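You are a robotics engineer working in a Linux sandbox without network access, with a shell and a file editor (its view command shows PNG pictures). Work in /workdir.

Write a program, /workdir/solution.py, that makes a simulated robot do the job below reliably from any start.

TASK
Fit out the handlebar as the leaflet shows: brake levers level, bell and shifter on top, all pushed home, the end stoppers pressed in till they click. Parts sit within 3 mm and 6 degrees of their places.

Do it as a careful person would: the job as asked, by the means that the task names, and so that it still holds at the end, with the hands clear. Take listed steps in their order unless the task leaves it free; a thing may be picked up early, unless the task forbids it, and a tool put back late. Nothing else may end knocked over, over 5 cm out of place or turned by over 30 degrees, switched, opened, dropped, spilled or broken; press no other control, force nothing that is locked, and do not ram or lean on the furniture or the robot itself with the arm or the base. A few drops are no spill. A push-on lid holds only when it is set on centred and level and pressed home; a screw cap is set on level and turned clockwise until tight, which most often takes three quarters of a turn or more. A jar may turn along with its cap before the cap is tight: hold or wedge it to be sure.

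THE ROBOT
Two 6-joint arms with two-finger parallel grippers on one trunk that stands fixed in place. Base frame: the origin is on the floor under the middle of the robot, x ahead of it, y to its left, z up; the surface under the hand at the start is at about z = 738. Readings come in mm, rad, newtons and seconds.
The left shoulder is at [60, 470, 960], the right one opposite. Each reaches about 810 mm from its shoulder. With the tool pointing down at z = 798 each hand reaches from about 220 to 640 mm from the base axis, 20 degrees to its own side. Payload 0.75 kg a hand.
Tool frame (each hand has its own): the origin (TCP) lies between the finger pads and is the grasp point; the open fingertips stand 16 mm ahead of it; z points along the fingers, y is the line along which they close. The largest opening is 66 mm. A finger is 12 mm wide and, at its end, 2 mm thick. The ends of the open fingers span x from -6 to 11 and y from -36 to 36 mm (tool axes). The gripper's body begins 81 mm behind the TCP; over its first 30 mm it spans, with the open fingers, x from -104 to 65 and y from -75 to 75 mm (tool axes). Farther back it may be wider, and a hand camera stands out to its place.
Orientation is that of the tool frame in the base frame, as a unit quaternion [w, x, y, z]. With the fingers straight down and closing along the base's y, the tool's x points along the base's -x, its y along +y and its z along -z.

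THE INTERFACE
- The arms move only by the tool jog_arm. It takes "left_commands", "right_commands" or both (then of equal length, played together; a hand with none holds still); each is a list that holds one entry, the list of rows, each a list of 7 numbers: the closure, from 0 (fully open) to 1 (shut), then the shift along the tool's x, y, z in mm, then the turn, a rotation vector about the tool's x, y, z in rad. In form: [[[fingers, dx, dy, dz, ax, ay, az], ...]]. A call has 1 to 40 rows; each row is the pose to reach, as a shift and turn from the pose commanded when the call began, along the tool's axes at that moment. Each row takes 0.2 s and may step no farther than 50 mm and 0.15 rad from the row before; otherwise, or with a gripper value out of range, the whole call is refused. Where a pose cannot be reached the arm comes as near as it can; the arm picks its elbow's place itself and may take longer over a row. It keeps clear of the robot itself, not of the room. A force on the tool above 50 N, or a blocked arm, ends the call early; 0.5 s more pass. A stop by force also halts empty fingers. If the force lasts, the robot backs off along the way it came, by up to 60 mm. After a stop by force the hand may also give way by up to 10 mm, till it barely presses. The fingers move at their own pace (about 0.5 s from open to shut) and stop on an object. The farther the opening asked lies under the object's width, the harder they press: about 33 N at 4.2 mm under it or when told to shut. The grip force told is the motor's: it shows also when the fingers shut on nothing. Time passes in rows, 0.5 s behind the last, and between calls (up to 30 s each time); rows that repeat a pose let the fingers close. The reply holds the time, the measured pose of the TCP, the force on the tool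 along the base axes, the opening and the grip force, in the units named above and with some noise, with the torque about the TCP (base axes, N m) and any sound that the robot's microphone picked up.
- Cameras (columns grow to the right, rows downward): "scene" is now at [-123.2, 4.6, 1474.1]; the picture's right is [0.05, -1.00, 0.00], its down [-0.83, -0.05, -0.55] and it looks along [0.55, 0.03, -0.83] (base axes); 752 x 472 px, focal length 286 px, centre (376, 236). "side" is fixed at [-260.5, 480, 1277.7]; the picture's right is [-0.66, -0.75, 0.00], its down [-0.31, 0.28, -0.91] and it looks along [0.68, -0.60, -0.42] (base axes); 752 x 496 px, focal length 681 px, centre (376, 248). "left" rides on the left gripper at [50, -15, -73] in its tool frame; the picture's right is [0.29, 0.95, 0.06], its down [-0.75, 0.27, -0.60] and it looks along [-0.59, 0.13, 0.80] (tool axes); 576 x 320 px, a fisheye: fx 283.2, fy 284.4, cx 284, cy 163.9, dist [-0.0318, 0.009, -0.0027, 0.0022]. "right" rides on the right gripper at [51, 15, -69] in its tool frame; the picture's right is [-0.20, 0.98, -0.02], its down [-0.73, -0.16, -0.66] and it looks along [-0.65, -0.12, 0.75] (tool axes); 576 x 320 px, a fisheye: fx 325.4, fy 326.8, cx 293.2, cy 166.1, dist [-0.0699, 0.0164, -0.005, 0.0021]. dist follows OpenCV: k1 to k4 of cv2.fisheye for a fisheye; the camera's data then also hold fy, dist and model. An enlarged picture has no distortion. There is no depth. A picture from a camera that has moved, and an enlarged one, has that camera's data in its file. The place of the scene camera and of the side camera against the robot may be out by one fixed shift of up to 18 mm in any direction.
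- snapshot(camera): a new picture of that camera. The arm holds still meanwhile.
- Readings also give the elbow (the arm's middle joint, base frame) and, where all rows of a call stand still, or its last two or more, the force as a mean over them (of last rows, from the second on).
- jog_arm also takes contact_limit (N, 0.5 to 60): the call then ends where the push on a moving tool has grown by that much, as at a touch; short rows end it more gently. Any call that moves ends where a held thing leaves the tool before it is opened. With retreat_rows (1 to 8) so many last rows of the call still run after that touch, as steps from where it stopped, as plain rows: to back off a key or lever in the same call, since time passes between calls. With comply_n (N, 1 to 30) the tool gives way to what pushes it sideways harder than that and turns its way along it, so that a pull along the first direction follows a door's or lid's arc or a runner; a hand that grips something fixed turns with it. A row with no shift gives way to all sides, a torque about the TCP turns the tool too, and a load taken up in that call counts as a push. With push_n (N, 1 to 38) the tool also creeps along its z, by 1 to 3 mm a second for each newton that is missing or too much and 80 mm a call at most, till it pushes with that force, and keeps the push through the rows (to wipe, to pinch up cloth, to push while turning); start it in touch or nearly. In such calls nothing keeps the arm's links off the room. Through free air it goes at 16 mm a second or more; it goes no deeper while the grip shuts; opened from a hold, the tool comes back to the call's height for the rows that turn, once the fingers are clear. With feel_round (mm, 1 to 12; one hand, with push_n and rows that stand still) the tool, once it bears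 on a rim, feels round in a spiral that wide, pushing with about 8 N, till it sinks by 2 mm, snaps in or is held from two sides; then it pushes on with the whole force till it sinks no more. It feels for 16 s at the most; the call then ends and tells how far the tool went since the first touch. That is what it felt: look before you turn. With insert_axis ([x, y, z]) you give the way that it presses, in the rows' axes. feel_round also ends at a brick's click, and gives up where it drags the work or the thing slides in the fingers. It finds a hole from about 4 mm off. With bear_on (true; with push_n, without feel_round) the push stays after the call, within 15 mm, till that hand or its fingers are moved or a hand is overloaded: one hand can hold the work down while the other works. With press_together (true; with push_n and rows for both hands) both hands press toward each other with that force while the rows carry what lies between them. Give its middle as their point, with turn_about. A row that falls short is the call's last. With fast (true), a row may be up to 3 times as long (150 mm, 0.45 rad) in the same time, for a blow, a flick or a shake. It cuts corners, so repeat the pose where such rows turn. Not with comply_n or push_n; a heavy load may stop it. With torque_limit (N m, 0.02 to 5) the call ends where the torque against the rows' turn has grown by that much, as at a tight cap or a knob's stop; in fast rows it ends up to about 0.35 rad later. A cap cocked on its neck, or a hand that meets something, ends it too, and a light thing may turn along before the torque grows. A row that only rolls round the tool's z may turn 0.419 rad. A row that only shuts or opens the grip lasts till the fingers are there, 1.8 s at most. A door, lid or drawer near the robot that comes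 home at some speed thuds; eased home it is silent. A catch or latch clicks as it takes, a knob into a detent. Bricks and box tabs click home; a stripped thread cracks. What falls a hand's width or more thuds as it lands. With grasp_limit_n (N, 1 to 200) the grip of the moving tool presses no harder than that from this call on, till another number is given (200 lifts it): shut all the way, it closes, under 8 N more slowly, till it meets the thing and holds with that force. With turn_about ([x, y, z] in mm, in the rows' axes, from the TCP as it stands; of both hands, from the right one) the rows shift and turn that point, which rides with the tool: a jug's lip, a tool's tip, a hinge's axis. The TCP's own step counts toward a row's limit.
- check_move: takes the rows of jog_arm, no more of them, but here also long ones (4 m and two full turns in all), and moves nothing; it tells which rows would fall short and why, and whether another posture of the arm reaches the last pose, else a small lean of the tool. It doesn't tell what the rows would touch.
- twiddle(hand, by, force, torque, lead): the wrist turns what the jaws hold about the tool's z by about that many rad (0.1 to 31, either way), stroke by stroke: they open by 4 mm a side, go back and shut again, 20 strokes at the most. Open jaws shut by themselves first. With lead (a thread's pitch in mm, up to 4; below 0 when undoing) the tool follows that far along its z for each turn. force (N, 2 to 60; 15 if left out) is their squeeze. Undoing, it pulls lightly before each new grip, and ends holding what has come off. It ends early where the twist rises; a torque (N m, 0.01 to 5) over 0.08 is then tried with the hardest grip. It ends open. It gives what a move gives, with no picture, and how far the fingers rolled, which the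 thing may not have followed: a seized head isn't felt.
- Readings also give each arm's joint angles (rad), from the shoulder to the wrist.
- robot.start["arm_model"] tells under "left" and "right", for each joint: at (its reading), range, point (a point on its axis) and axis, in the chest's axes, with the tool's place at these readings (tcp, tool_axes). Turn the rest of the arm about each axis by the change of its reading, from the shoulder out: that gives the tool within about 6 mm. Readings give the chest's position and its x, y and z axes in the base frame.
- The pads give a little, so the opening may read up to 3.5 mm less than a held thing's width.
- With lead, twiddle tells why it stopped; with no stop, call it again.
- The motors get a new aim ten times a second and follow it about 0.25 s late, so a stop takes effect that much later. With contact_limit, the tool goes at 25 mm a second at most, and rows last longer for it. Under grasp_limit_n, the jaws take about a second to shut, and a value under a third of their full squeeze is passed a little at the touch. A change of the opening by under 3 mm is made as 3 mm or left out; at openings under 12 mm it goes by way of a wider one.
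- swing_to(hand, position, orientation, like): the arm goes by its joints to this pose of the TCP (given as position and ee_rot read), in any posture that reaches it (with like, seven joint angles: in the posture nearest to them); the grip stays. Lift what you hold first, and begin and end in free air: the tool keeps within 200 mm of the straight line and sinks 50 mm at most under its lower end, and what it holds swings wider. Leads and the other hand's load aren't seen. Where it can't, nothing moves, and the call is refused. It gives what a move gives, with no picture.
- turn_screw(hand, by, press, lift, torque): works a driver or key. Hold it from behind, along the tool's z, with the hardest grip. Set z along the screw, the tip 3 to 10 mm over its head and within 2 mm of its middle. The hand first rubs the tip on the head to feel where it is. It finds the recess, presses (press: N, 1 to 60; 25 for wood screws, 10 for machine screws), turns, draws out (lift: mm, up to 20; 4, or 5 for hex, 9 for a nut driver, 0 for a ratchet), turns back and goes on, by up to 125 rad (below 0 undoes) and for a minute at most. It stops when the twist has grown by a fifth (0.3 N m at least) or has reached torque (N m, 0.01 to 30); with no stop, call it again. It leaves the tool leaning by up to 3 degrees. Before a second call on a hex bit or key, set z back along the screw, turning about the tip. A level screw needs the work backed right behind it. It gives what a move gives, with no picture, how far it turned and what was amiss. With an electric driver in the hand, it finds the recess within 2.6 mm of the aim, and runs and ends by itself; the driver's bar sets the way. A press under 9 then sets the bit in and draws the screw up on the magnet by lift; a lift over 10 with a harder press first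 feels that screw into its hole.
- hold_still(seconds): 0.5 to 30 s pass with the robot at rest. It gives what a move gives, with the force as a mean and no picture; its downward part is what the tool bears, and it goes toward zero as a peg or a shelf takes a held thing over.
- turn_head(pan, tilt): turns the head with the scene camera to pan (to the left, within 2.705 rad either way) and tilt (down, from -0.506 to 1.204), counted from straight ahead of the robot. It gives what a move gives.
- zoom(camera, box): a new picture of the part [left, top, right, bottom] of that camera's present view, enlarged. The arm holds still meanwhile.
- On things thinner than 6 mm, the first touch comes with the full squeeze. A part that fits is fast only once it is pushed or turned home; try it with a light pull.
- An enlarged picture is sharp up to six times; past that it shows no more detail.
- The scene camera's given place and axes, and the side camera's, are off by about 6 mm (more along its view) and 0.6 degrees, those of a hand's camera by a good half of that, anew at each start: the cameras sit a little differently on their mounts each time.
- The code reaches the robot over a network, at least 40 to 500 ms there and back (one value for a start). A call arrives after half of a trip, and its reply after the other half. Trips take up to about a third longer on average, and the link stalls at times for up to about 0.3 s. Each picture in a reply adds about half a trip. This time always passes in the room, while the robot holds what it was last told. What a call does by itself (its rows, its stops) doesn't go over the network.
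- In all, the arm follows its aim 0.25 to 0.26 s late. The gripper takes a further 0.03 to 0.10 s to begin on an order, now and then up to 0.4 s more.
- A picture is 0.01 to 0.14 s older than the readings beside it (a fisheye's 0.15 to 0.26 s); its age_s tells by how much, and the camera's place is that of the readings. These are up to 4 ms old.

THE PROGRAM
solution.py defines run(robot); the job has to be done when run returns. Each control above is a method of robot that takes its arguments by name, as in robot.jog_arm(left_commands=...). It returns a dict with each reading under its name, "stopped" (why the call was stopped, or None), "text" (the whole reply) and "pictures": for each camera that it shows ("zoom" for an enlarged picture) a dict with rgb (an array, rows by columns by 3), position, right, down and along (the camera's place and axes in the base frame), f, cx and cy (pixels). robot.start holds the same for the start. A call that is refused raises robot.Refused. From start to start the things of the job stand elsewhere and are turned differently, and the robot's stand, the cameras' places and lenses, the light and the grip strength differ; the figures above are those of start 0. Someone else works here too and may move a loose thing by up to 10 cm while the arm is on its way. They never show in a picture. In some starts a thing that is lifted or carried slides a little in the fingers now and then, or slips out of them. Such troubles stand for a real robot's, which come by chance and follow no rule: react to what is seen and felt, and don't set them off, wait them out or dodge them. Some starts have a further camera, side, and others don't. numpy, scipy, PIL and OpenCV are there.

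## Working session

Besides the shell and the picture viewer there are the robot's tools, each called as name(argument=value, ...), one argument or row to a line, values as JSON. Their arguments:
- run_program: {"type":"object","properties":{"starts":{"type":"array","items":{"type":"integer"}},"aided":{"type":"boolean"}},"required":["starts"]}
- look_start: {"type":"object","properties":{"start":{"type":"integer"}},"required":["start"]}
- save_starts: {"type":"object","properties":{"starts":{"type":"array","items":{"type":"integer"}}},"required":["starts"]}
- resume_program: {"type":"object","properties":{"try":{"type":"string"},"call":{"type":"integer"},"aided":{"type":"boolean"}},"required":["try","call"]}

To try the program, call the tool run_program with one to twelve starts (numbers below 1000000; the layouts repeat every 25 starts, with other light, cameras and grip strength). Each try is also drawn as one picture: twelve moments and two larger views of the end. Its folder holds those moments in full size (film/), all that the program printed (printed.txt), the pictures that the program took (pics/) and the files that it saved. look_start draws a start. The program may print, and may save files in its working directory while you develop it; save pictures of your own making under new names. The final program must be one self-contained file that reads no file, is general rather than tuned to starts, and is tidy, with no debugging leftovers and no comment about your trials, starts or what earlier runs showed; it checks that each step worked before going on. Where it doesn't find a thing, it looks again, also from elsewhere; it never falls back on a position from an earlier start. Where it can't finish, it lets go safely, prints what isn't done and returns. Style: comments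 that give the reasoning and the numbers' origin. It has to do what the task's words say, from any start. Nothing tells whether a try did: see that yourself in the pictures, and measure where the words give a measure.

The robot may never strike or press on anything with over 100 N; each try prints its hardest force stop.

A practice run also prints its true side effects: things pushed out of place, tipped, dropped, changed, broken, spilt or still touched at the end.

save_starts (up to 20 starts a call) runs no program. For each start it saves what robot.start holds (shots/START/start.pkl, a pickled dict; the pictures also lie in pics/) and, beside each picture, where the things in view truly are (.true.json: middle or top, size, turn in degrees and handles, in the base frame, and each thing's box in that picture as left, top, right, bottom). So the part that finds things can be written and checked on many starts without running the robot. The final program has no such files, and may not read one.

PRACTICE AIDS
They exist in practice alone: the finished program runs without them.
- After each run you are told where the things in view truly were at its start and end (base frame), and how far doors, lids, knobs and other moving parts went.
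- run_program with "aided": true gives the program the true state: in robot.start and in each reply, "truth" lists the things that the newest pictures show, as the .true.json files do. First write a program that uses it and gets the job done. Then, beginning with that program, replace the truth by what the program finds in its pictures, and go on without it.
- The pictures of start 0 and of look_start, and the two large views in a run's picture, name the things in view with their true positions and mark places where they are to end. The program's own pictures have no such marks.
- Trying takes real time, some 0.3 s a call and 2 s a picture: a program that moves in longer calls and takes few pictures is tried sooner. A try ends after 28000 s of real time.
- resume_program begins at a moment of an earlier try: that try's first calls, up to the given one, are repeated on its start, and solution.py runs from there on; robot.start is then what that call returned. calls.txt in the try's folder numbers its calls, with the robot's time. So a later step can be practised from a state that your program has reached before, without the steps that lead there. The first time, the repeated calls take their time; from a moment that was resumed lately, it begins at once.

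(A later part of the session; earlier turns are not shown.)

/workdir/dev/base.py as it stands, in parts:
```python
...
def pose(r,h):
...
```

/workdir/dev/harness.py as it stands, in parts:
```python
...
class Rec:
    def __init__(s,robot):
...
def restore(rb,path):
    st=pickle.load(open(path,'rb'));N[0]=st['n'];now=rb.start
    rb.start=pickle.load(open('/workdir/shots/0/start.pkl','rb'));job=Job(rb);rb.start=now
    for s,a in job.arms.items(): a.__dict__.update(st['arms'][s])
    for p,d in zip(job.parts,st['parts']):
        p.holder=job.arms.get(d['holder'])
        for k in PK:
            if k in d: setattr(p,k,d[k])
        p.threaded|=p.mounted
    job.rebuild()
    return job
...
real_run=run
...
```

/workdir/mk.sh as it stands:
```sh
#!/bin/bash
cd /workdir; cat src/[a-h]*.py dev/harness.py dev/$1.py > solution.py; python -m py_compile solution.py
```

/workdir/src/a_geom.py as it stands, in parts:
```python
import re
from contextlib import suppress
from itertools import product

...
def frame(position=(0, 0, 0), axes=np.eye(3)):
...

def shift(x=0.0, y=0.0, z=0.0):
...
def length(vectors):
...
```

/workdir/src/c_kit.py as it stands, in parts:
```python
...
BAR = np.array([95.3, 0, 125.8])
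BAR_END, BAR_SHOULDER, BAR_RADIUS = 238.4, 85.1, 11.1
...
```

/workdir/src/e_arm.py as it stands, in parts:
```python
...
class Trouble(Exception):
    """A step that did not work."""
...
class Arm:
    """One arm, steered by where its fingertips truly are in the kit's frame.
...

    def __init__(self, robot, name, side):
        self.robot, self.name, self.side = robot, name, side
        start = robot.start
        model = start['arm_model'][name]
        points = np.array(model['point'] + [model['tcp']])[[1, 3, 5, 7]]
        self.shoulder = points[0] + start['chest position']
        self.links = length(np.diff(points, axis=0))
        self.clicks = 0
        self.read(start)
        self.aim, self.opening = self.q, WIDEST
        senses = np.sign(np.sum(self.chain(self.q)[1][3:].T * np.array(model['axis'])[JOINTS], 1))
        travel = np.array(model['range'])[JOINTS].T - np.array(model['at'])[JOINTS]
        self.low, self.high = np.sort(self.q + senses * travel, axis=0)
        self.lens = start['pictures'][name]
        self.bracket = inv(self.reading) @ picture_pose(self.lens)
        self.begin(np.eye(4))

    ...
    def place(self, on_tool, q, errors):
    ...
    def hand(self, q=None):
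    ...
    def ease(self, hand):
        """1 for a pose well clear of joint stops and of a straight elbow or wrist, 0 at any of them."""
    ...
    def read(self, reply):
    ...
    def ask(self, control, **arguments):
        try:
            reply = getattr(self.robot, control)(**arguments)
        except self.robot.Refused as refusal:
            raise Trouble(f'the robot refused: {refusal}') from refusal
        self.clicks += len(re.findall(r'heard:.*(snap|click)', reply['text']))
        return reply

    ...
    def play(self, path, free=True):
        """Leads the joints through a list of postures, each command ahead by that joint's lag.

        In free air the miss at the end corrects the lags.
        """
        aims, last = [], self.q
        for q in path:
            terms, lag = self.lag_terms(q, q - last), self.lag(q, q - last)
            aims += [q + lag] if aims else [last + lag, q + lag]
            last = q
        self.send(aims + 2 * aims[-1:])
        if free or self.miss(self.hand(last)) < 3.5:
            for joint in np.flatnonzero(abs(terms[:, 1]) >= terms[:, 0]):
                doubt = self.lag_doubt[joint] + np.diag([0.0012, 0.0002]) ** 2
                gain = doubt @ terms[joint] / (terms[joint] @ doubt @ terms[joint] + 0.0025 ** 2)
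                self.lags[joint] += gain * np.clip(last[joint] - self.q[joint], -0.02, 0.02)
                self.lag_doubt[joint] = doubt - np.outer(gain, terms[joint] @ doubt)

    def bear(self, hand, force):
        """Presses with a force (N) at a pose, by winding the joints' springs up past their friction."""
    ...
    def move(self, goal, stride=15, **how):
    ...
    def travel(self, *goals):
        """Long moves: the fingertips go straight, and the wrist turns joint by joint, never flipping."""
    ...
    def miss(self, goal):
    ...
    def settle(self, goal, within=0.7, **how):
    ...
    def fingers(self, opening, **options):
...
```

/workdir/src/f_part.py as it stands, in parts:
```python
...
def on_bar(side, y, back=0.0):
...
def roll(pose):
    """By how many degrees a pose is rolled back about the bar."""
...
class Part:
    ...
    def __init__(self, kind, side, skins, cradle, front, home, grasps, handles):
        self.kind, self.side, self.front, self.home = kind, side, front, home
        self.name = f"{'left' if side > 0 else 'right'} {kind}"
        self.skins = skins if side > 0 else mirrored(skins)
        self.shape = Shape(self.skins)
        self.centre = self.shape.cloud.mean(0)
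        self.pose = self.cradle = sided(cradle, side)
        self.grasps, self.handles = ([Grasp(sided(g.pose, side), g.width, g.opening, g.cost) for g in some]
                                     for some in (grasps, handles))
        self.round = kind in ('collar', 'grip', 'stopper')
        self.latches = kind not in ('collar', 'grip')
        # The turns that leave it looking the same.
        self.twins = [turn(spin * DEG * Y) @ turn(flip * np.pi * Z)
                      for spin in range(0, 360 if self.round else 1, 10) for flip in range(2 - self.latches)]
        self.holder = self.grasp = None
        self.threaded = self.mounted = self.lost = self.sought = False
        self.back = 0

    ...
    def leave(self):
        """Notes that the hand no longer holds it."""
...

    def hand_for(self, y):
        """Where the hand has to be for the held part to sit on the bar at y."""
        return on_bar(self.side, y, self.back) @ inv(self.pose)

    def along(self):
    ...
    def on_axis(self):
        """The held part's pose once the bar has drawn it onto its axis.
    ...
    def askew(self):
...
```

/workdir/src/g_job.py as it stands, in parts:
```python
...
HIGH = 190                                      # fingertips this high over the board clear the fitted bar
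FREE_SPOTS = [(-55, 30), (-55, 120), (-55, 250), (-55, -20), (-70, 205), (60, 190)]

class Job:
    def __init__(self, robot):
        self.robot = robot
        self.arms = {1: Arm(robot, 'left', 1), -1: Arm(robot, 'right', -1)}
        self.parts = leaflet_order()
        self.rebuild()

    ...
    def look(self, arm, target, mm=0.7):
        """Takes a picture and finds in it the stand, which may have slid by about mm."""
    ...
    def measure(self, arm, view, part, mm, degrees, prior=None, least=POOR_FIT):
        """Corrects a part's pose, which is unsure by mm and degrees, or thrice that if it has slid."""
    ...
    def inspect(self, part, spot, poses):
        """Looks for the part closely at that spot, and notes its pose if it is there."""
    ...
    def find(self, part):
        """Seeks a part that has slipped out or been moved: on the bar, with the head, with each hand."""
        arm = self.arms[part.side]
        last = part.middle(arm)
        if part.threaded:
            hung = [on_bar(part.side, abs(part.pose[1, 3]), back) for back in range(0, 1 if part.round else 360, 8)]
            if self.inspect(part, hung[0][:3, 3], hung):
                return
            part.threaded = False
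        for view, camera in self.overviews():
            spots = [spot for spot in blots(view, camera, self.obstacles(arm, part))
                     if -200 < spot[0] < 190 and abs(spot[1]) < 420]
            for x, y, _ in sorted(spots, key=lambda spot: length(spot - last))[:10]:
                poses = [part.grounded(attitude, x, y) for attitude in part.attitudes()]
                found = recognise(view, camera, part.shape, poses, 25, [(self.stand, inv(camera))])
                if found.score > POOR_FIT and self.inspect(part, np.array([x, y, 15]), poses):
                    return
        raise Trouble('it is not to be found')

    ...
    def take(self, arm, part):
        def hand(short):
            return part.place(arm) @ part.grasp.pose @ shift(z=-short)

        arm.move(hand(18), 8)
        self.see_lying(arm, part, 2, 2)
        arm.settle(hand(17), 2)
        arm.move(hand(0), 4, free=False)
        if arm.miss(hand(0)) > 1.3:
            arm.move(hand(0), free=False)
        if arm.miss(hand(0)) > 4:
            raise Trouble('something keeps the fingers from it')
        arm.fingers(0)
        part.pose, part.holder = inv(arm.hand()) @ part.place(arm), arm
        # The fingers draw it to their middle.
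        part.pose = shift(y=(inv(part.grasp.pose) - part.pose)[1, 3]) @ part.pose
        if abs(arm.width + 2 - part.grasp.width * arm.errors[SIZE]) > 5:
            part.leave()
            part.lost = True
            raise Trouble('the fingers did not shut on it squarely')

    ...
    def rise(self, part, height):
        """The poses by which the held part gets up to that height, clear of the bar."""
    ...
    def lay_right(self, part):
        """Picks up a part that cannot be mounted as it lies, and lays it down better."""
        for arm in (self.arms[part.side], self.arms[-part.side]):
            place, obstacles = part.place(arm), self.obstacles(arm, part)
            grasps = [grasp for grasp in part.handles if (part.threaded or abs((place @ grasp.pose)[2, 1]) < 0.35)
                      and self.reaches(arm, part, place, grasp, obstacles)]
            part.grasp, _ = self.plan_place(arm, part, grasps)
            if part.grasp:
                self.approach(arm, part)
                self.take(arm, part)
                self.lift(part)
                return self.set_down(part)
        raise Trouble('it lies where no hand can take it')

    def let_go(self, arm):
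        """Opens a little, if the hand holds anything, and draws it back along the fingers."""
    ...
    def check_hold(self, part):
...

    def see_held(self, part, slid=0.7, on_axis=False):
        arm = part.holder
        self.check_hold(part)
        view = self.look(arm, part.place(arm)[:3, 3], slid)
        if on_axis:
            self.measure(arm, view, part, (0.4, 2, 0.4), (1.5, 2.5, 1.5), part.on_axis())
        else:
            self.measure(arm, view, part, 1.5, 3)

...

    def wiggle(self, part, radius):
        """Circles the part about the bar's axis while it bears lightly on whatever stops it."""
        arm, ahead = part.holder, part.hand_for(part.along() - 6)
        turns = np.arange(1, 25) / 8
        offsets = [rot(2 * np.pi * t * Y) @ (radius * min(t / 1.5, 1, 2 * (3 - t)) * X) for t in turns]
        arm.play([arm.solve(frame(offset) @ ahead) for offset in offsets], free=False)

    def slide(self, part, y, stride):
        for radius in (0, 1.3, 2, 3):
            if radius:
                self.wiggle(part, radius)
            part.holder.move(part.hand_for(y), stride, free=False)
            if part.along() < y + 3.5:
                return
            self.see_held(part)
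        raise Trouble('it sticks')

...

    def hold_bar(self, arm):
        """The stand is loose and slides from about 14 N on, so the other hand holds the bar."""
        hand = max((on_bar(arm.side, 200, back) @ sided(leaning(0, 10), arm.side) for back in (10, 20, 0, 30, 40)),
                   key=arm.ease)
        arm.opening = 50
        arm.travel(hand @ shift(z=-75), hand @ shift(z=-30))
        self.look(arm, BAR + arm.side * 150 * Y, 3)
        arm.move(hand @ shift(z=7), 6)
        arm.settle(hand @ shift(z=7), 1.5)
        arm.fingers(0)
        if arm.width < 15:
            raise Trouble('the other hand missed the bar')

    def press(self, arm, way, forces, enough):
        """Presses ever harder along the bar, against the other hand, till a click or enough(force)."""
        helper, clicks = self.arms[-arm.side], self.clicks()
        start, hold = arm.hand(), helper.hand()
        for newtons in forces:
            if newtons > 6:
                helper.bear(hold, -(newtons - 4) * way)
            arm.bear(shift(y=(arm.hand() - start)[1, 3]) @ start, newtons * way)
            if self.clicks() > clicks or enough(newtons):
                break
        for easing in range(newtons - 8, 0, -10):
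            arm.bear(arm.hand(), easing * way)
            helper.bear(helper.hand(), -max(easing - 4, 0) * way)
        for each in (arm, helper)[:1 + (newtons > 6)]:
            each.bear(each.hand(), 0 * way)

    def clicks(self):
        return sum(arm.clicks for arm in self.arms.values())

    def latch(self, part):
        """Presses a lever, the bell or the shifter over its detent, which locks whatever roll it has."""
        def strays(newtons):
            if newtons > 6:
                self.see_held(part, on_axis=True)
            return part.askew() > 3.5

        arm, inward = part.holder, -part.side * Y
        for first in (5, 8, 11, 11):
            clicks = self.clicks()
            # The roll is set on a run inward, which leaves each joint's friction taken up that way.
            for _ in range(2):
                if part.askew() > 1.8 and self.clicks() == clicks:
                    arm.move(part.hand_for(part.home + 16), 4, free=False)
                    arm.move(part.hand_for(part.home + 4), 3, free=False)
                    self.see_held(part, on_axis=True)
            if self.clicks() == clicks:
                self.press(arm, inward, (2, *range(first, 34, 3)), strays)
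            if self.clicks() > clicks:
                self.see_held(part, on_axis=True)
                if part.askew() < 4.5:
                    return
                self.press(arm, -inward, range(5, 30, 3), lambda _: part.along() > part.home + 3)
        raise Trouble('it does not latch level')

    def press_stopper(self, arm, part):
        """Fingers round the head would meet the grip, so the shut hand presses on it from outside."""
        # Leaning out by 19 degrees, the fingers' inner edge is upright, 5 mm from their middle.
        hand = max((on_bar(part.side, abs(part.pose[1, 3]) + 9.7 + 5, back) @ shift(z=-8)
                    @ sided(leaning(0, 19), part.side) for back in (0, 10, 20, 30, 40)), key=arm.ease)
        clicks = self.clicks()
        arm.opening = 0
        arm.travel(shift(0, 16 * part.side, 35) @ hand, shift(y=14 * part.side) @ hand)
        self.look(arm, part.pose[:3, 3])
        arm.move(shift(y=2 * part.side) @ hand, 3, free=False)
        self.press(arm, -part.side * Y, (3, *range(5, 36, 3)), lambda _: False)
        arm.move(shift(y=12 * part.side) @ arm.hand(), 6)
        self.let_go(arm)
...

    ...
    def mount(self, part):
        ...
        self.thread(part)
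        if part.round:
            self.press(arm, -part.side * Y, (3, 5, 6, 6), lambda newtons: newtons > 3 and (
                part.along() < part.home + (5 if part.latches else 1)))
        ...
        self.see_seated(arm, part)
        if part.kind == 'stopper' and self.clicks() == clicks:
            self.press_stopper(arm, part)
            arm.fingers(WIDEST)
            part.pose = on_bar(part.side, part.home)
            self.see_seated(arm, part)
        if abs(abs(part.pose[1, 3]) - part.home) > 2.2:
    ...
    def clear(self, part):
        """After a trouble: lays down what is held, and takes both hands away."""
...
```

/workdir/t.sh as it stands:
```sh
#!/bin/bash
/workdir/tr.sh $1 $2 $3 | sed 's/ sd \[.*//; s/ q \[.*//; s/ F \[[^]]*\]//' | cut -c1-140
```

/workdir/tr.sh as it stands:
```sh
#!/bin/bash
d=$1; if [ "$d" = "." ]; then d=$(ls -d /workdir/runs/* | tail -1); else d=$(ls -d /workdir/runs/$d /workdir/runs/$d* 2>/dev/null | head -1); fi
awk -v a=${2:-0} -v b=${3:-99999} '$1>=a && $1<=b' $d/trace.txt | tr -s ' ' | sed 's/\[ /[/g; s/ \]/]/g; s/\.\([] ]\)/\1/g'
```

```bash
cd /workdir && python - <<'E'
def sub(path,a,b,cnt=1):
    s=open(path).read();assert a in s,(path,a);open(path,'w').write(s.replace(a,b,cnt))
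def between(path,a,b,new):
    s=open(path).read();i=s.index(a);j=s.index(b,i);open(path,'w').write(s[:i]+new+s[j:])
open('dev/ed.py','w').write('''def sub(path,a,b,cnt=1):
    s=open(path).read();assert a in s,(path,a);open(path,'w').write(s.replace(a,b,cnt))
def between(path,a,b,new):
    s=open(path).read();i=s.index(a);j=s.index(b,i) if b else len(s);open(path,'w').write(s[:i]+new+s[j:])
A,B,C,D,E,F,G=['/workdir/src/'+n+'.py' for n in 'a_geom b_mesh c_kit d_fit e_arm f_part g_job'.split()]
''')
exec(open('dev/ed.py').read())
sub(E,"        self.clicks = 0\n","        self.heard = heard\n")
sub(E,"def __init__(self, robot, name, side):","def __init__(self, robot, name, side, heard):")
sub(E,"""        self.clicks += len(re.findall(r'heard:.*(snap|click)', reply['text']))
""","""        for sounds in re.findall(r'heard:(.*)', reply['text']):
            self.heard.update(re.findall(r'snap|thud', sounds.replace('click', 'snap')))
""")
sub(A,"import re\n","import re\nfrom collections import Counter\n")
sub(E,"        if free or self.miss(self.hand(last)) < 3.5:","        if (free or self.miss(self.hand(last)) < 3.5) and self.ease(self.hand(last)) > 0.25:")
sub(G,"        self.arms = {1: Arm(robot, 'left', 1), -1: Arm(robot, 'right', -1)}","        self.heard = Counter()\n        self.arms = {1: Arm(robot, 'left', 1, self.heard), -1: Arm(robot, 'right', -1, self.heard)}")
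between(G,"        if part.threaded:\n            hung =","        for view, camera in self.overviews","""        # What falls from the bar thuds.
        if part.threaded and not self.heard['thud']:
            hung = [on_bar(part.side, abs(part.pose[1, 3]), back) for back in range(0, 1 if part.round else 360, 8)]
            if self.inspect(part, hung[0][:3, 3], hung) and abs(part.pose[1, 3]) > part.home - 2:
                part.pose = on_bar(part.side, abs(part.pose[1, 3]), roll(part.pose))
                return
        part.threaded = False
""")
between(G,"    def see_held(self","    def wiggle","""    def see_held(self, part, slid=0.7):
        arm = part.holder
        self.check_hold(part)
        self.measure(arm, self.look(arm, part.place(arm)[:3, 3], slid), part, 1.5, 3)

    def see_threaded(self, part):
        \"\"\"On the bar, only a held part's place along it and its turn are left to be seen.\"\"\"
        arm = part.holder
        self.check_hold(part)
        view = self.look(arm, part.place(arm)[:3, 3])
        self.measure(arm, view, part, (0.4, 2, 0.4), (1.5, 2.5, 1.5), part.on_axis())
        off = (BAR - part.place(arm)[:3, 3]) * [1, 0, 1]
        if length(off) > 3:
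            raise Trouble('it has missed the bar')
        part.pose = inv(arm.hand()) @ frame(off) @ part.place(arm)
        if part.topped and arm.ease(part.hand_for(part.home)) < 0.7 * arm.ease(part.seat() @ part.grasp.pose):
            # It has pivoted so far that the elbow would run straight; the bar will pivot it back.
            part.pose = frame(axes=inv(part.pose @ part.grasp.pose)[:3, :3]) @ part.pose

    def offer(self, part):
        \"\"\"Sets the part on the bar's end. The camera sees both, so its own errors drop out.\"\"\"
        arm, mouth = part.holder, BAR_END + part.front
        arm.travel(*self.rise(part, 140), shift(-90, 0, 15) @ part.hand_for(mouth + 45), part.hand_for(mouth + 30))
        self.see_held(part, 3)
        arm.move(part.hand_for(mouth + 10), 4)
        self.see_held(part)
        arm.move(part.hand_for(mouth + 3), 2)
        arm.settle(part.hand_for(mouth + 3), 1.2)
        part.threaded = True
        self.slide(part, mouth - 9, 1.5, self.see_held)

""")
between(G,"    def slide(self","    def hold_bar","""    def slide(self, part, y, stride, see):
        for radius in (0, 1.3, 2, 3):
            if radius:
                self.wiggle(part, radius)
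            part.holder.move(part.hand_for(y), stride, free=False)
            see(part)
            if part.along() < y + 5:
                return
        raise Trouble('it sticks')

    def thread(self, part):
        \"\"\"Leads the part along the bar to 5 mm short of its place.\"\"\"
        for advance in (15, 35, 45, 45, 45):
            if part.along() > part.home + 14:
                self.slide(part, max(part.along() - advance, part.home + 5), 4, self.see_threaded)

""")
sub(G,"""        arm.move(hand @ shift(z=7), 6)
        arm.settle(hand @ shift(z=7), 1.5)
        arm.fingers(0)
        if arm.width < 15:""","""        arm.move(hand @ shift(z=14), 6)
        arm.settle(hand @ shift(z=14), 1.5)
        arm.fingers(0)
        if arm.width < 12:""")
between(G,"    def press(self","    def press_stopper","""    def press(self, arm, way, forces, enough):
        \"\"\"Presses ever harder along the bar, against the other hand, till a snap or enough(force).\"\"\"
        helper, snaps = self.arms[-arm.side], self.heard['snap']
        start, hold = arm.hand(), helper.hand()
        for newtons in forces:
            if newtons > 6:
                helper.bear(hold, -(newtons - 4) * way)
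            arm.bear(shift(y=(arm.hand() - start)[1, 3]) @ start, newtons * way)
            # No part is pressed over more than 15 mm; a hand that goes farther has slid off.
            if self.heard['snap'] > snaps or max(arm.miss(start), helper.miss(hold)) > 20 or enough(newtons):
                break
        for easing in range(newtons - 8, 0, -10):
            arm.bear(arm.hand(), easing * way)
            helper.bear(helper.hand(), -max(easing - 4, 0) * way)
        for each in (arm, helper)[:1 + (newtons > 6)]:
            each.bear(each.hand(), 0 * way)

    def press_held(self, part, forces):
        \"\"\"Presses the held part inward, but stops when it turns or slides in the fingers; tells if it slid.\"\"\"
        def slid():
            return part.along() - part.side * arm.hand()[1, 3] > ahead + 2.5

        def strays(newtons):
            if newtons > 6:
                self.see_threaded(part)
            return part.askew() > 3.5 or slid()

        arm = part.holder
        ahead = part.along() - part.side * arm.hand()[1, 3]
        self.press(arm, -part.side * Y, forces, strays)
        return slid()

    def latch(self, part):
        \"\"\"Presses a lever, the bell or the shifter over its detent, which locks whatever roll it has.\"\"\"
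        arm = part.holder
        for first in (5, 8, 8, 8):
            # The roll is set on a run inward, which leaves each joint's friction taken up that way.
            for _ in range(2):
                if part.askew() > 1.8 and not self.heard['snap']:
                    arm.move(part.hand_for(part.home + 16), 4, free=False)
                    arm.move(part.hand_for(part.home + 4), 3, free=False)
                    self.see_threaded(part)
            slid = not self.heard['snap'] and self.press_held(part, (2, *range(first, 34, 3)))
            if self.heard['snap']:
                self.see_threaded(part)
                if part.askew() < 4.5:
                    return
                self.press(arm, part.side * Y, range(5, 30, 3), lambda _: part.along() > part.home + 3)
                self.heard.clear()
            elif slid:
                raise Trouble('it slides in the fingers')
        raise Trouble('it does not latch level')

""")
sub(G,"""        clicks = self.clicks()
        arm.opening = 0
""","""        arm.opening = 0
""")
sub(G,"""        if self.clicks() == clicks:
            raise Trouble('it does not click')""","""        if not self.heard['snap']:
            raise Trouble('it does not click')""")
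sub(G,"""        clicks = self.clicks()
        self.take(arm, part)""","""        self.take(arm, part)""")
sub(G,"""        arm.fingers(0)
        part.pose, part.holder""","""        arm.fingers(0)
        self.heard.clear()
        part.pose, part.holder""")
between(G,"        if part.round:\n            self.press(","        part.leave()\n        self.let_go(arm)\n        self.see_seated","""        if part.kind == 'stopper':
            self.press_held(part, range(2, IN_HAND, 3))
            if part.along() > part.home + 5:
                raise Trouble('it sticks')
        elif part.latches:
            self.latch(part)
        else:
            self.press(arm, -part.side * Y, (3, 5, 6, 6), lambda newtons: newtons > 3 and part.along() < part.home + 1)
""")
sub(G,"if part.kind == 'stopper' and self.clicks() == clicks:","if part.kind == 'stopper' and not self.heard['snap']:")
sub(G,"FREE_SPOTS =","IN_HAND = 21\nFREE_SPOTS =")
sub(F,"""        self.latches = kind""","""        self.topped = kind in ('bell', 'shifter')
        self.latches = kind""")
sub(F,"""    def hand_for(self, y):""","""    def seat(self):
        return on_bar(self.side, self.home)

    def hand_for(self, y):""")
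sub(G,"            part.pose = on_bar(part.side, part.home)\n","            part.pose = part.seat()\n")
sub('dev/harness.py',"    for s,a in job.arms.items(): a.__dict__.update(st['arms'][s])","    for s,a in job.arms.items(): a.__dict__.update(st['arms'][s]);job.heard.update(a.heard if s>0 and a.heard is not job.heard else {});a.heard=job.heard")
open('dev/t9.py','w').write('''IN_HAND=12
def main(rb): real_run(rb)
''')
E
grep -n "clicks" src/*.py; ./mk.sh t9
```

```text
(no output)
```

run_program(
  starts=[2,18,1,16],
  aided=true,
)

```text
start 2: the program ran to its end; ended at 583 s after 286 calls; force stops 0; side effects: none; picture: runs/024_start2/film.png
truly, at the start (base frame, mm): grip collar middle [263.0, 211.0, 780.0], turned 14.0 degrees; handlebar grip middle [238.0, 306.0, 780.0], turned -166.0 degrees; grip collar middle [318.0, -7.0, 780.0], turned 14.0 degrees; handlebar grip middle [342.0, -102.0, 780.0], turned -166.0 degrees; brake lever middle [345.0, 305.0, 782.0], turned 16.0 degrees; bicycle bell middle [338.0, 182.0, 786.0], turned 14.0 degrees; bar end stopper middle [280.0, 143.0, 780.0], turned 14.0 degrees; brake lever middle [438.0, -55.0, 784.0], turned 10.0 degrees; thumb shifter middle [364.0, 53.0, 781.0], turned 14.0 degrees; bar end stopper middle [301.0, 61.0, 780.0], turned 14.0 degrees; handlebar stand middle [467.0, 147.0, 827.0], turned -76.0 degrees; handlebar board middle [399.0, 130.0, 759.0], turned -76.0 degrees; rusty bearing middle [576.0, 386.0, 768.0], turned 104.0 degrees
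truly, at the end (base frame, mm): grip collar middle [456.0, 265.0, 872.0], turned 14.0 degrees; handlebar grip middle [239.0, 305.0, 780.0], turned -166.0 degrees; grip collar middle [514.0, 38.0, 872.0], turned 13.0 degrees; handlebar grip middle [342.0, -102.0, 780.0], turned -166.0 degrees; brake lever middle [481.0, 277.0, 872.0], turned 14.0 degrees; bicycle bell middle [455.0, 252.0, 883.0], turned 14.0 degrees; bar end stopper middle [280.0, 144.0, 780.0], turned 14.0 degrees; brake lever middle [541.0, 40.0, 873.0], turned 14.0 degrees; thumb shifter middle [500.0, 48.0, 878.0], turned 14.0 degrees; bar end stopper middle [301.0, 61.0, 780.0], turned 14.0 degrees; handlebar board middle [399.0, 130.0, 759.0], turned -76.0 degrees; handlebar stand middle [467.0, 147.0, 827.0], turned -76.0 degrees; yellow cycling jersey middle [618.0, -334.0, 779.0], its own corners (two of the hem, then the upper outer ends) [[657.0, -386.0, 746.0], [599.0, -349.0, 746.0], [603.0, -229.0, 746.0], [651.0, -301.0, 745.0]], the middle of its top edge [635.0, -314.0, 821.0], 17% lying open; rusty bearing middle [576.0, 386.0, 768.0], turned 104.0 degrees; folded yellow jersey middle [595.0, -602.0, 775.0], turned -75.0 degrees; folded yellow jersey middle [602.0, -596.0, 755.0], turned -77.0 degrees
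left grip: stopped in row 9 (left hand): the held thing left the tool; the commanded pose is now the measured one; trying again
Stopped: stopped in row 19 (left hand): the arm was blocked (arm near the robot's body); the commanded pose is now the measured one.
Not mounted: left grip, right grip, left stopper, right stopper.

start 18: the program ran to its end; ended at 1431 s after 611 calls; force stops 0; side effects: none; picture: runs/024_start18/film.png
truly, at the start (base frame, mm): grip collar middle [336.0, 216.0, 778.0], turned 12.0 degrees; handlebar grip middle [315.0, 314.0, 778.0], turned -168.0 degrees; grip collar middle [385.0, -6.0, 778.0], turned 12.0 degrees; handlebar grip middle [406.0, -104.0, 778.0], turned -168.0 degrees; brake lever middle [423.0, 315.0, 783.0], turned 17.0 degrees; bicycle bell middle [412.0, 184.0, 785.0], turned 12.0 degrees; bar end stopper middle [352.0, 147.0, 778.0], turned 12.0 degrees; brake lever middle [505.0, -60.0, 783.0], turned 8.0 degrees; thumb shifter middle [448.0, 34.0, 780.0], turned -1.0 degrees; bar end stopper middle [370.0, 63.0, 778.0], turned 12.0 degrees; handlebar board middle [472.0, 129.0, 757.0], turned -78.0 degrees; handlebar stand middle [542.0, 144.0, 826.0], turned -78.0 degrees
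truly, at the end (base frame, mm): grip collar middle [537.0, 264.0, 872.0], turned 12.0 degrees; handlebar grip middle [525.0, 319.0, 872.0], turned -168.0 degrees; grip collar middle [588.0, 33.0, 872.0], turned 12.0 degrees; handlebar grip middle [600.0, -22.0, 872.0], turned -168.0 degrees; brake lever middle [562.0, 276.0, 872.0], turned 12.0 degrees; bicycle bell middle [536.0, 251.0, 883.0], turned 12.0 degrees; bar end stopper middle [515.0, 366.0, 872.0], turned 12.0 degrees; brake lever middle [615.0, 33.0, 872.0], turned 12.0 degrees; thumb shifter middle [574.0, 43.0, 879.0], turned 12.0 degrees; bar end stopper middle [610.0, -68.0, 872.0], turned 12.0 degrees; handlebar stand middle [544.0, 145.0, 826.0], turned -78.0 degrees; rusty bearing middle [658.0, 379.0, 766.0], turned 102.0 degrees; yellow cycling jersey middle [675.0, -342.0, 777.0], its own corners (two of the hem, then the upper outer ends) [[712.0, -395.0, 744.0], [656.0, -356.0, 744.0], [664.0, -236.0, 744.0], [709.0, -310.0, 743.0]], the middle of its top edge [693.0, -322.0, 819.0], 17% lying open; handlebar board middle [474.0, 130.0, 757.0], turned -78.0 degrees
right stopper: the handlebar is not to be seen; trying again
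right stopper: the handlebar is not to be seen; trying again
right stopper: the handlebar is not to be seen; trying again
The handlebar is fitted out.

start 1: the program ran to its end; ended at 2180 s after 1007 calls; force stops 0; side effects: none; picture: runs/024_start1/film.png
truly, at the start (base frame, mm): grip collar middle [292.0, 135.0, 784.0], turned 6.0 degrees; handlebar grip middle [282.0, 236.0, 784.0], turned -174.0 degrees; grip collar middle [315.0, -96.0, 784.0], turned 6.0 degrees; handlebar grip middle [325.0, -198.0, 784.0], turned -174.0 degrees; brake lever middle [391.0, 225.0, 789.0], turned 10.0 degrees; bicycle bell middle [367.0, 115.0, 791.0], turned 1.0 degrees; bar end stopper middle [299.0, 63.0, 784.0], turned 6.0 degrees; brake lever middle [430.0, -165.0, 789.0], turned 1.0 degrees; thumb shifter middle [370.0, -20.0, 786.0], turned 11.0 degrees; bar end stopper middle [308.0, -24.0, 784.0], turned 6.0 degrees; handlebar stand middle [491.0, 38.0, 833.0], turned -84.0 degrees; handlebar board middle [419.0, 31.0, 763.0], turned -84.0 degrees
truly, at the end (base frame, mm): grip collar middle [496.0, 162.0, 880.0], turned 7.0 degrees; handlebar grip middle [490.0, 219.0, 880.0], turned -173.0 degrees; grip collar middle [524.0, -78.0, 880.0], turned 7.0 degrees; handlebar grip middle [531.0, -135.0, 880.0], turned -173.0 degrees; brake lever middle [523.0, 171.0, 881.0], turned 7.0 degrees; bicycle bell middle [494.0, 149.0, 892.0], turned 7.0 degrees; bar end stopper middle [484.0, 267.0, 881.0], turned 7.0 degrees; brake lever middle [552.0, -81.0, 880.0], turned 7.0 degrees; thumb shifter middle [512.0, -67.0, 888.0], turned 7.0 degrees; bar end stopper middle [536.0, -183.0, 881.0], turned 7.0 degrees; yellow cycling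 jersey middle [567.0, -461.0, 783.0], its own corners (two of the hem, then the upper outer ends) [[598.0, -518.0, 749.0], [546.0, -472.0, 749.0], [568.0, -354.0, 749.0], [604.0, -433.0, 749.0]], the middle of its top edge [587.0, -443.0, 825.0], 17% lying open; rusty bearing middle [633.0, 258.0, 771.0], turned 96.0 degrees
right lever: it slides in the fingers; trying again
right lever: it slides in the fingers; trying again
right lever: it slides in the fingers; trying again
right lever: it slides in the fingers; trying again
right lever: it slides in the fingers; trying again
right lever: it slides in the fingers; trying again
right lever: it slides in the fingers; trying again
The handlebar is fitted out.

start 16: the program ran to its end; ended at 944 s after 483 calls; force stops 0; side effects: none; picture: runs/024_start16/film.png
truly, at the start (base frame, mm): grip collar middle [335.0, 135.0, 770.0], turned -4.0 degrees; handlebar grip middle [342.0, 234.0, 770.0], turned 176.0 degrees; grip collar middle [318.0, -91.0, 770.0], turned -4.0 degrees; handlebar grip middle [311.0, -190.0, 770.0], turned 176.0 degrees; brake lever middle [446.0, 204.0, 774.0], turned 0.0 degrees; bicycle bell middle [398.0, 83.0, 776.0], turned -4.0 degrees; bar end stopper middle [330.0, 65.0, 770.0], turned -4.0 degrees; brake lever middle [417.0, -176.0, 774.0], turned -9.0 degrees; thumb shifter middle [381.0, -48.0, 772.0], turned -4.0 degrees; bar end stopper middle [323.0, -21.0, 770.0], turned -4.0 degrees; handlebar stand middle [510.0, 8.0, 817.0], turned -94.0 degrees; handlebar board middle [439.0, 14.0, 749.0], turned -94.0 degrees
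truly, at the end (base frame, mm): grip collar middle [539.0, 123.0, 863.0], turned -4.0 degrees; handlebar grip middle [543.0, 179.0, 863.0], turned 176.0 degrees; grip collar middle [523.0, -111.0, 863.0], turned -4.0 degrees; handlebar grip middle [520.0, -167.0, 863.0], turned 176.0 degrees; brake lever middle [566.0, 127.0, 863.0], turned -4.0 degrees; bicycle bell middle [535.0, 111.0, 875.0], turned -4.0 degrees; bar end stopper middle [546.0, 226.0, 864.0], turned -4.0 degrees; brake lever middle [550.0, -119.0, 863.0], turned -4.0 degrees; thumb shifter middle [514.0, -98.0, 870.0], turned -4.0 degrees; bar end stopper middle [517.0, -214.0, 864.0], turned -4.0 degrees; yellow cycling jersey middle [501.0, -496.0, 769.0], its own corners (two of the hem, then the upper outer ends) [[521.0, -558.0, 736.0], [478.0, -504.0, 736.0], [519.0, -391.0, 736.0], [542.0, -475.0, 735.0]], the middle of its top edge [523.0, -482.0, 811.0], 17% lying open
The handlebar is fitted out.
```

```bash
cd /workdir && cat > ev.sh <<'E'
#!/bin/bash
# events of runs
for d in /workdir/runs/$1*; do echo "== $(basename $d): $(grep -h ">>\|TROUBLE\|TEXT" $d/trace.txt | grep -v ">> fit_out\|stops so far\|>> plan_place\|>> clear" | sed "s/TEXT jog_arm None \['heard: \([a-z]*\)'\]/\1/; s/>> mount //; s/>> //; s/left /l./g; s/right /r./g; s/TEXT jog_arm stopped in row [0-9]* //" | cut -c1-${2:-50} | tr '\n' ';')"; done
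E
chmod +x ev.sh; cat > s.sh <<'E'
#!/bin/bash
# short trace of one arm: s.sh run from to l|r
o=r; [ "$4" = r ] && o=l
/workdir/t.sh $1 $2 $3 | grep -v " $o bear\| $o move\| $o travel\|CHECKP" | sed 's/ chi .*//; s/ w 66.*//' | cut -c1-112 | awk '{k=$1 $2 $3} /fit/ && k==p {printf " /%s",$4; next} {p=k; printf "\n%s",$0}'; echo
E
chmod +x s.sh; ./ev.sh 024
```

```text
== 024_start1: 0 calibrate;22 l.lever;42 wiggle l.lever;63 snap;75 r.lever;125 TROUBLE mount it slides in the fingers;127 set_down r.lever;138 find r.lever;142 inspect r.lever;146 r.lever;188 TROUBLE mount it slides in the fingers;190 set_down r.lever;201 find r.lever;205 inspect r.lever;209 r.lever;252 TROUBLE mount it slides in the fingers;254 set_down r.lever;265 calibrate;287 find r.lever;291 inspect r.lever;295 r.lever;343 TROUBLE mount it slides in the fingers;345 set_down r.lever;356 find r.lever;360 inspect r.lever;364 r.lever;410 TROUBLE mount it slides in the fingers;412 set_down r.lever;423 find r.lever;427 inspect r.lever;431 r.lever;476 TROUBLE mount it slides in the fingers;478 set_down r.lever;489 calibrate;511 find r.lever;515 inspect r.lever;519 r.lever;567 TROUBLE mount it slides in the fingers;569 set_down r.lever;580 find r.lever;584 inspect r.lever;588 r.lever;634 snap;646 l.bell;680 snap;689 r.shifter;717 wiggle r.shifter;738 snap;750 l.collar;785 r.collar;818 l.grip;849 r.grip;881 l.stopper;918 press_stopper l.l.stopper;929 snap;941 r.stopper;980 press_stopper r.r.stopper;993 snap;
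== 024_start16: 0 calibrate;22 l.lever;60 snap;72 r.lever;106 snap;118 l.bell;160 snap;173 r.shifter;196 wiggle r.shifter;214 snap;226 l.collar;258 r.collar;290 l.grip;324 r.grip;357 l.stopper;395 press_stopper l.l.stopper;407 snap;420 r.stopper;456 press_stopper r.r.stopper;469 snap;
== 024_start18: 0 calibrate;22 l.lever;61 snap;73 r.lever;115 snap;127 l.bell;167 snap;180 r.shifter;216 snap;226 l.collar;260 r.collar;293 l.grip;308 wiggle l.grip;324 r.grip;339 wiggle r.grip;346 wiggle r.grip;359 l.stopper;394 press_stopper l.l.stopper;407 snap;419 r.stopper;454 press_stopper r.r.stopper;456 TROUBLE press_stopper the handlebar is not to ;456 TROUBLE mount the handlebar is not to be seen;463 r.stopper;490 press_stopper r.r.stopper;492 TROUBLE press_stopper the handlebar is not to ;492 TROUBLE mount the handlebar is not to be seen;499 r.stopper;527 press_stopper r.r.stopper;529 TROUBLE press_stopper the handlebar is not to ;529 TROUBLE mount the handlebar is not to be seen;536 calibrate;558 r.stopper;584 press_stopper r.r.stopper;596 snap;
== 024_start2: 0 calibrate;22 l.lever;57 snap;69 r.lever;104 snap;116 l.bell;149 snap;159 r.shifter;195 snap;205 l.collar;237 r.collar;269 l.grip;277 (l.hand): the held thing l.the tool; the comma;277 TROUBLE mount stopped in row 9 (l.hand): the h;281 find l.grip;285 inspect l.grip;286 TROUBLE inspect stopped in row 19 (l.hand): th;286 TROUBLE find stopped in row 19 (l.hand): the a;286 TROUBLE fit_out stopped in row 19 (l.hand): th;
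```

```bash
cd /workdir && ./s.sh 024_start1 100 125 r | cut -c1-105; ./s.sh 024_start2 269 287 l; ./s.sh 024_start18 452 456 r; python ov.py 024_start18 450 456 0.5 4; cp v/o.png v/o1.png; python ov.py 024_start1 104 120 0.6 4
```

```text
100 r move at [99.9 -251.4 123.1] err [0.9 -0.5 0.3] [0.4 -0.1 -0.2] P [-8 -2 3] w 28.9
101 r move at [98.8 -241.5 122.2] err [-0.1 -2.6 -0.6] [0.1 0.1 -0] P [-8 -2 5] w 28.9
102 fit stand 0.73 n129 [-0.3 -0 -0.1] [0 0 -0]
102 fit lever 0.68 n155 [0.1 0 -0.1] [0 -0.1 -0] /0.68
102 PART right lever (true [566 -224 880] |roll| 0.7) [0.4 -240.8 -0.5] axis [0 0.1] roll -0.0
103 r move at [99.3 -228.2 122.5] err [0.4 -1.9 -0.3] [0.1 -0.1 -0.2] P [-6 -1 2] w 28.9
104 fit stand 0.67 n158 [0.1 -0.2 -0.2] [-0 -0 -0]
104 fit lever 0.65 n137 [0.3 -0.1 -0.1] [0.1 0.6 -0.1] /0.66
104 PART right lever (true [565 -211 881] |roll| 0.7) [0.3 -227.6 -0.1] axis [0.1 0.1] roll 0.2
105 r move at [99.2 -194.6 121.8] err [-0.2 -1.6 -0.7] [0.1 0.2 0] P [-5 -1 4] w 28.9
106 fit stand 0.70 n199 [0.2 0.5 -0.6] [-0 -0 -0.1]
106 fit lever 0.68 n119 [0.2 -0.1 -0.4] [0.2 -1.6 0.1] /0.69
106 PART right lever (true [561 -180 880] |roll| 0.7) [0.1 -194.8 -0.4] axis [-0.1 0.2] roll 0.2
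107 r move at [99.2 -148.6 121.7] err [-0.1 1.5 -0.4] [0 0.1 -0] P [-1 -0 1] w 28.9
108 fit stand 0.68 n195 [-0.7 -0.4 -0] [-0 0 0]
108 fit lever 0.66 n116 [0.4 -0.2 -0.7] [-0 -0.2 -0] /0.69
108 PART right lever (true [557 -135 880] |roll| 0.7) [0.4 -148.1 -0.7] axis [0 -0] roll 0.2
109 r move at [99.3 -104.7 121.7] err [-0.5 -1.4 -0] [-0.2 0.1 0] P [-2 -1 1] w 28.9
110 fit stand 0.72 n218 [-0.2 0.7 -0.3] [0 0 0.1]
110 fit lever 0.68 n120 [0 0.1 -0.5] [-0.3 -0.5 -0] /0.69
110 PART right lever (true [552 -93 880] |roll| 0.7) [0 -105.1 -0.5] axis [-0 -0.3] roll 0.1
111 r bear [0 2 0] at [99.1 -103.3 122.2] err [-0.2 2.1 0.1] [-0.1 -0.1 0] P [1 3 -3] w 28.9
112 r bear [0 5 0] at [99.3 -98 122.3] err [-0 5.3 0.2] [0.1 -0.1 0.7] P [-3 2 1] w 28.9
114 r bear [0 8 0] at [99.1 -95.6 122] err [-0.2 2.4 -0.1] [0.2 -0.1 0.4] P [-5 5 2] w 28.9
115 fit stand 0.68 n196 [0.2 0.9 -0.2] [-0 0.1 -0.1]
115 fit lever 0.69 n120 [0 0.1 -0.5] [0 -0.2 -0] /0.68
115 PART right lever (true [551 -84 880] |roll| 0.7) [0 -96.1 -0.5] axis [0 0] roll -0.2
117 r bear [0 11 0] at [99.9 -95.7 122] err [0.7 0.7 -0.1] [0 0.2 0.1] P [-3 10 4] w 28.9
118 fit stand 0.70 n203 [-0 0.3 -0] [0 0 0]
118 fit lever 0.66 n120 [0.5 -0.6 -0.5] [0.1 2 0.2] /0.69
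118 PART right lever (true [552 -84 880] |roll| 0.0) [0.5 -96.3 -0.5] axis [-0.2 0.1] roll 0.1
120 r bear [0 14 0] at [99.4 -93.1 121.6] err [0.2 3 -0.5] [0.1 0.1 0.4] P [-4 11 3] w 28.9
121 fit stand 0.67 n189 [-0.5 -0.2 -0.1] [0 0 -0]
121 fit lever 0.68 n120 [0.4 -3 -0.6] [0.1 -1 0.2] /0.72
121 PART right lever (true [552 -84 880] |roll| 0.0) [0.4 -96.2 -0.6] axis [-0.2 0.1] roll -0.0
122 r bear [0 6 0] at [100.7 -92.2 121.8] err [0.7 0.7 0.1] [0 0.1 0] P [-2 6 2] w 28.9
124 r bear [0 0 0] at [100.7 -92.1 121.7] err [0 0.1 -0.1] [-0.1 0 -0.1] P [2 1 -1] w 28.9
125 TROUBLE mount it slides in the fingers
125 >> clear right lever

269 >> fit_out left grip
269 >> mount left grip
270 l travel at [-119.8 214.6 65.2] err [-0.1 -0.2 1.6] [-0.3 0 -0.1] P [2 -2 -14] w 47.6
271 fit grip 0.77 n85 [-0.1 -1.2 -1.6] [-1.1 0 -0.1] /0.76
271 PART left grip (true [239 306 780]) [-215 223.5 -100.8] axis [0.1 -1.1] roll -0.0
272 l move at [-120.8 213 33.5] err [-1.1 -0.8 -1.7] [-0.2 0.2 0.2] P [2 1 -8] w 47.6
273 fit grip 0.74 n99 [0 0.2 0.9] [0.4 0 -0.1] /0.74
273 PART left grip (true [239 306 780]) [-215 223.7 -99.9] axis [0.3 -0.7] roll -0.0
274 l move at [-120.2 213.4 34.1] err [-0.5 -0.4 -0.9] [0.2 -0.2 -0.2] P [-2 1 14] w 47.6
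275 l move at [-120.2 214.3 18.6] err [-0.4 0.7 0.6] [0 -0.2 0.1] P [1 -2 -13] w 47.6
277 TEXT jog_arm stopped in row 9 (left hand): the held thing left the tool; the commanded pose is now the measu
277 TROUBLE mount stopped in row 9 (left hand): the held thing left the tool; the commanded pose is now the meas
277 >> clear left grip
278 l move at [-122.5 219.2 101.3] err [-3 4.4 -4.9] [1.3 0.6 0.2] P [0 -0 16] w 0.0
279 l travel at [-35.1 262.7 193.2] err [-5.1 2.7 -6.8] [0.9 0.5 -0] P [0 -0 5] w 0.0
281 >> find left grip
285 fit grip 0.55 n21 [0.1 0.2 -0.2] [-0.9 -0.3 1.2] /0.58 /0.55 /0.56
285 >> inspect left grip
286 TEXT jog_arm stopped in row 19 (left hand): the arm was blocked (arm near the robot's body); the commanded p
286 TROUBLE inspect stopped in row 19 (left hand): the arm was blocked (arm near the robot's body); the commande
286 TROUBLE find stopped in row 19 (left hand): the arm was blocked (arm near the robot's body); the commanded p
286 TROUBLE fit_out stopped in row 19 (left hand): the arm was blocked (arm near the robot's body); the commande

453 r move at [77.8 -263.1 156.1] err [-0.1 -0.1 2.6] [0.2 -0.2 -0.2] P [-3 -2 2] w 41.9
454 fit stand 0.61 n262 [0.2 -0.5 -0.5] [-0.1 -0 -0] /0.62
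454 fit stopper 0.63 n35 [-0.2 -0.3 0] [-0.4 0 -0.2] /0.73
454 PART right stopper (true [609 -71 872]) [-0.2 -239.6 -0.2] axis [1.4 -2.3] roll -29.0
454 >> press_stopper right right stopper
455 r travel at [99.5 -267.8 118.5] err [-1 0.5 -1.1] [-0.1 0.5 0] P [13 6 -11] w 0.0
456 fit stand 0.00 n0 [0 0 -0] [0 -0 0] /0.00
456 TROUBLE press_stopper the handlebar is not to be seen
456 TROUBLE mount the handlebar is not to be seen
456 >> clear right stopper
```

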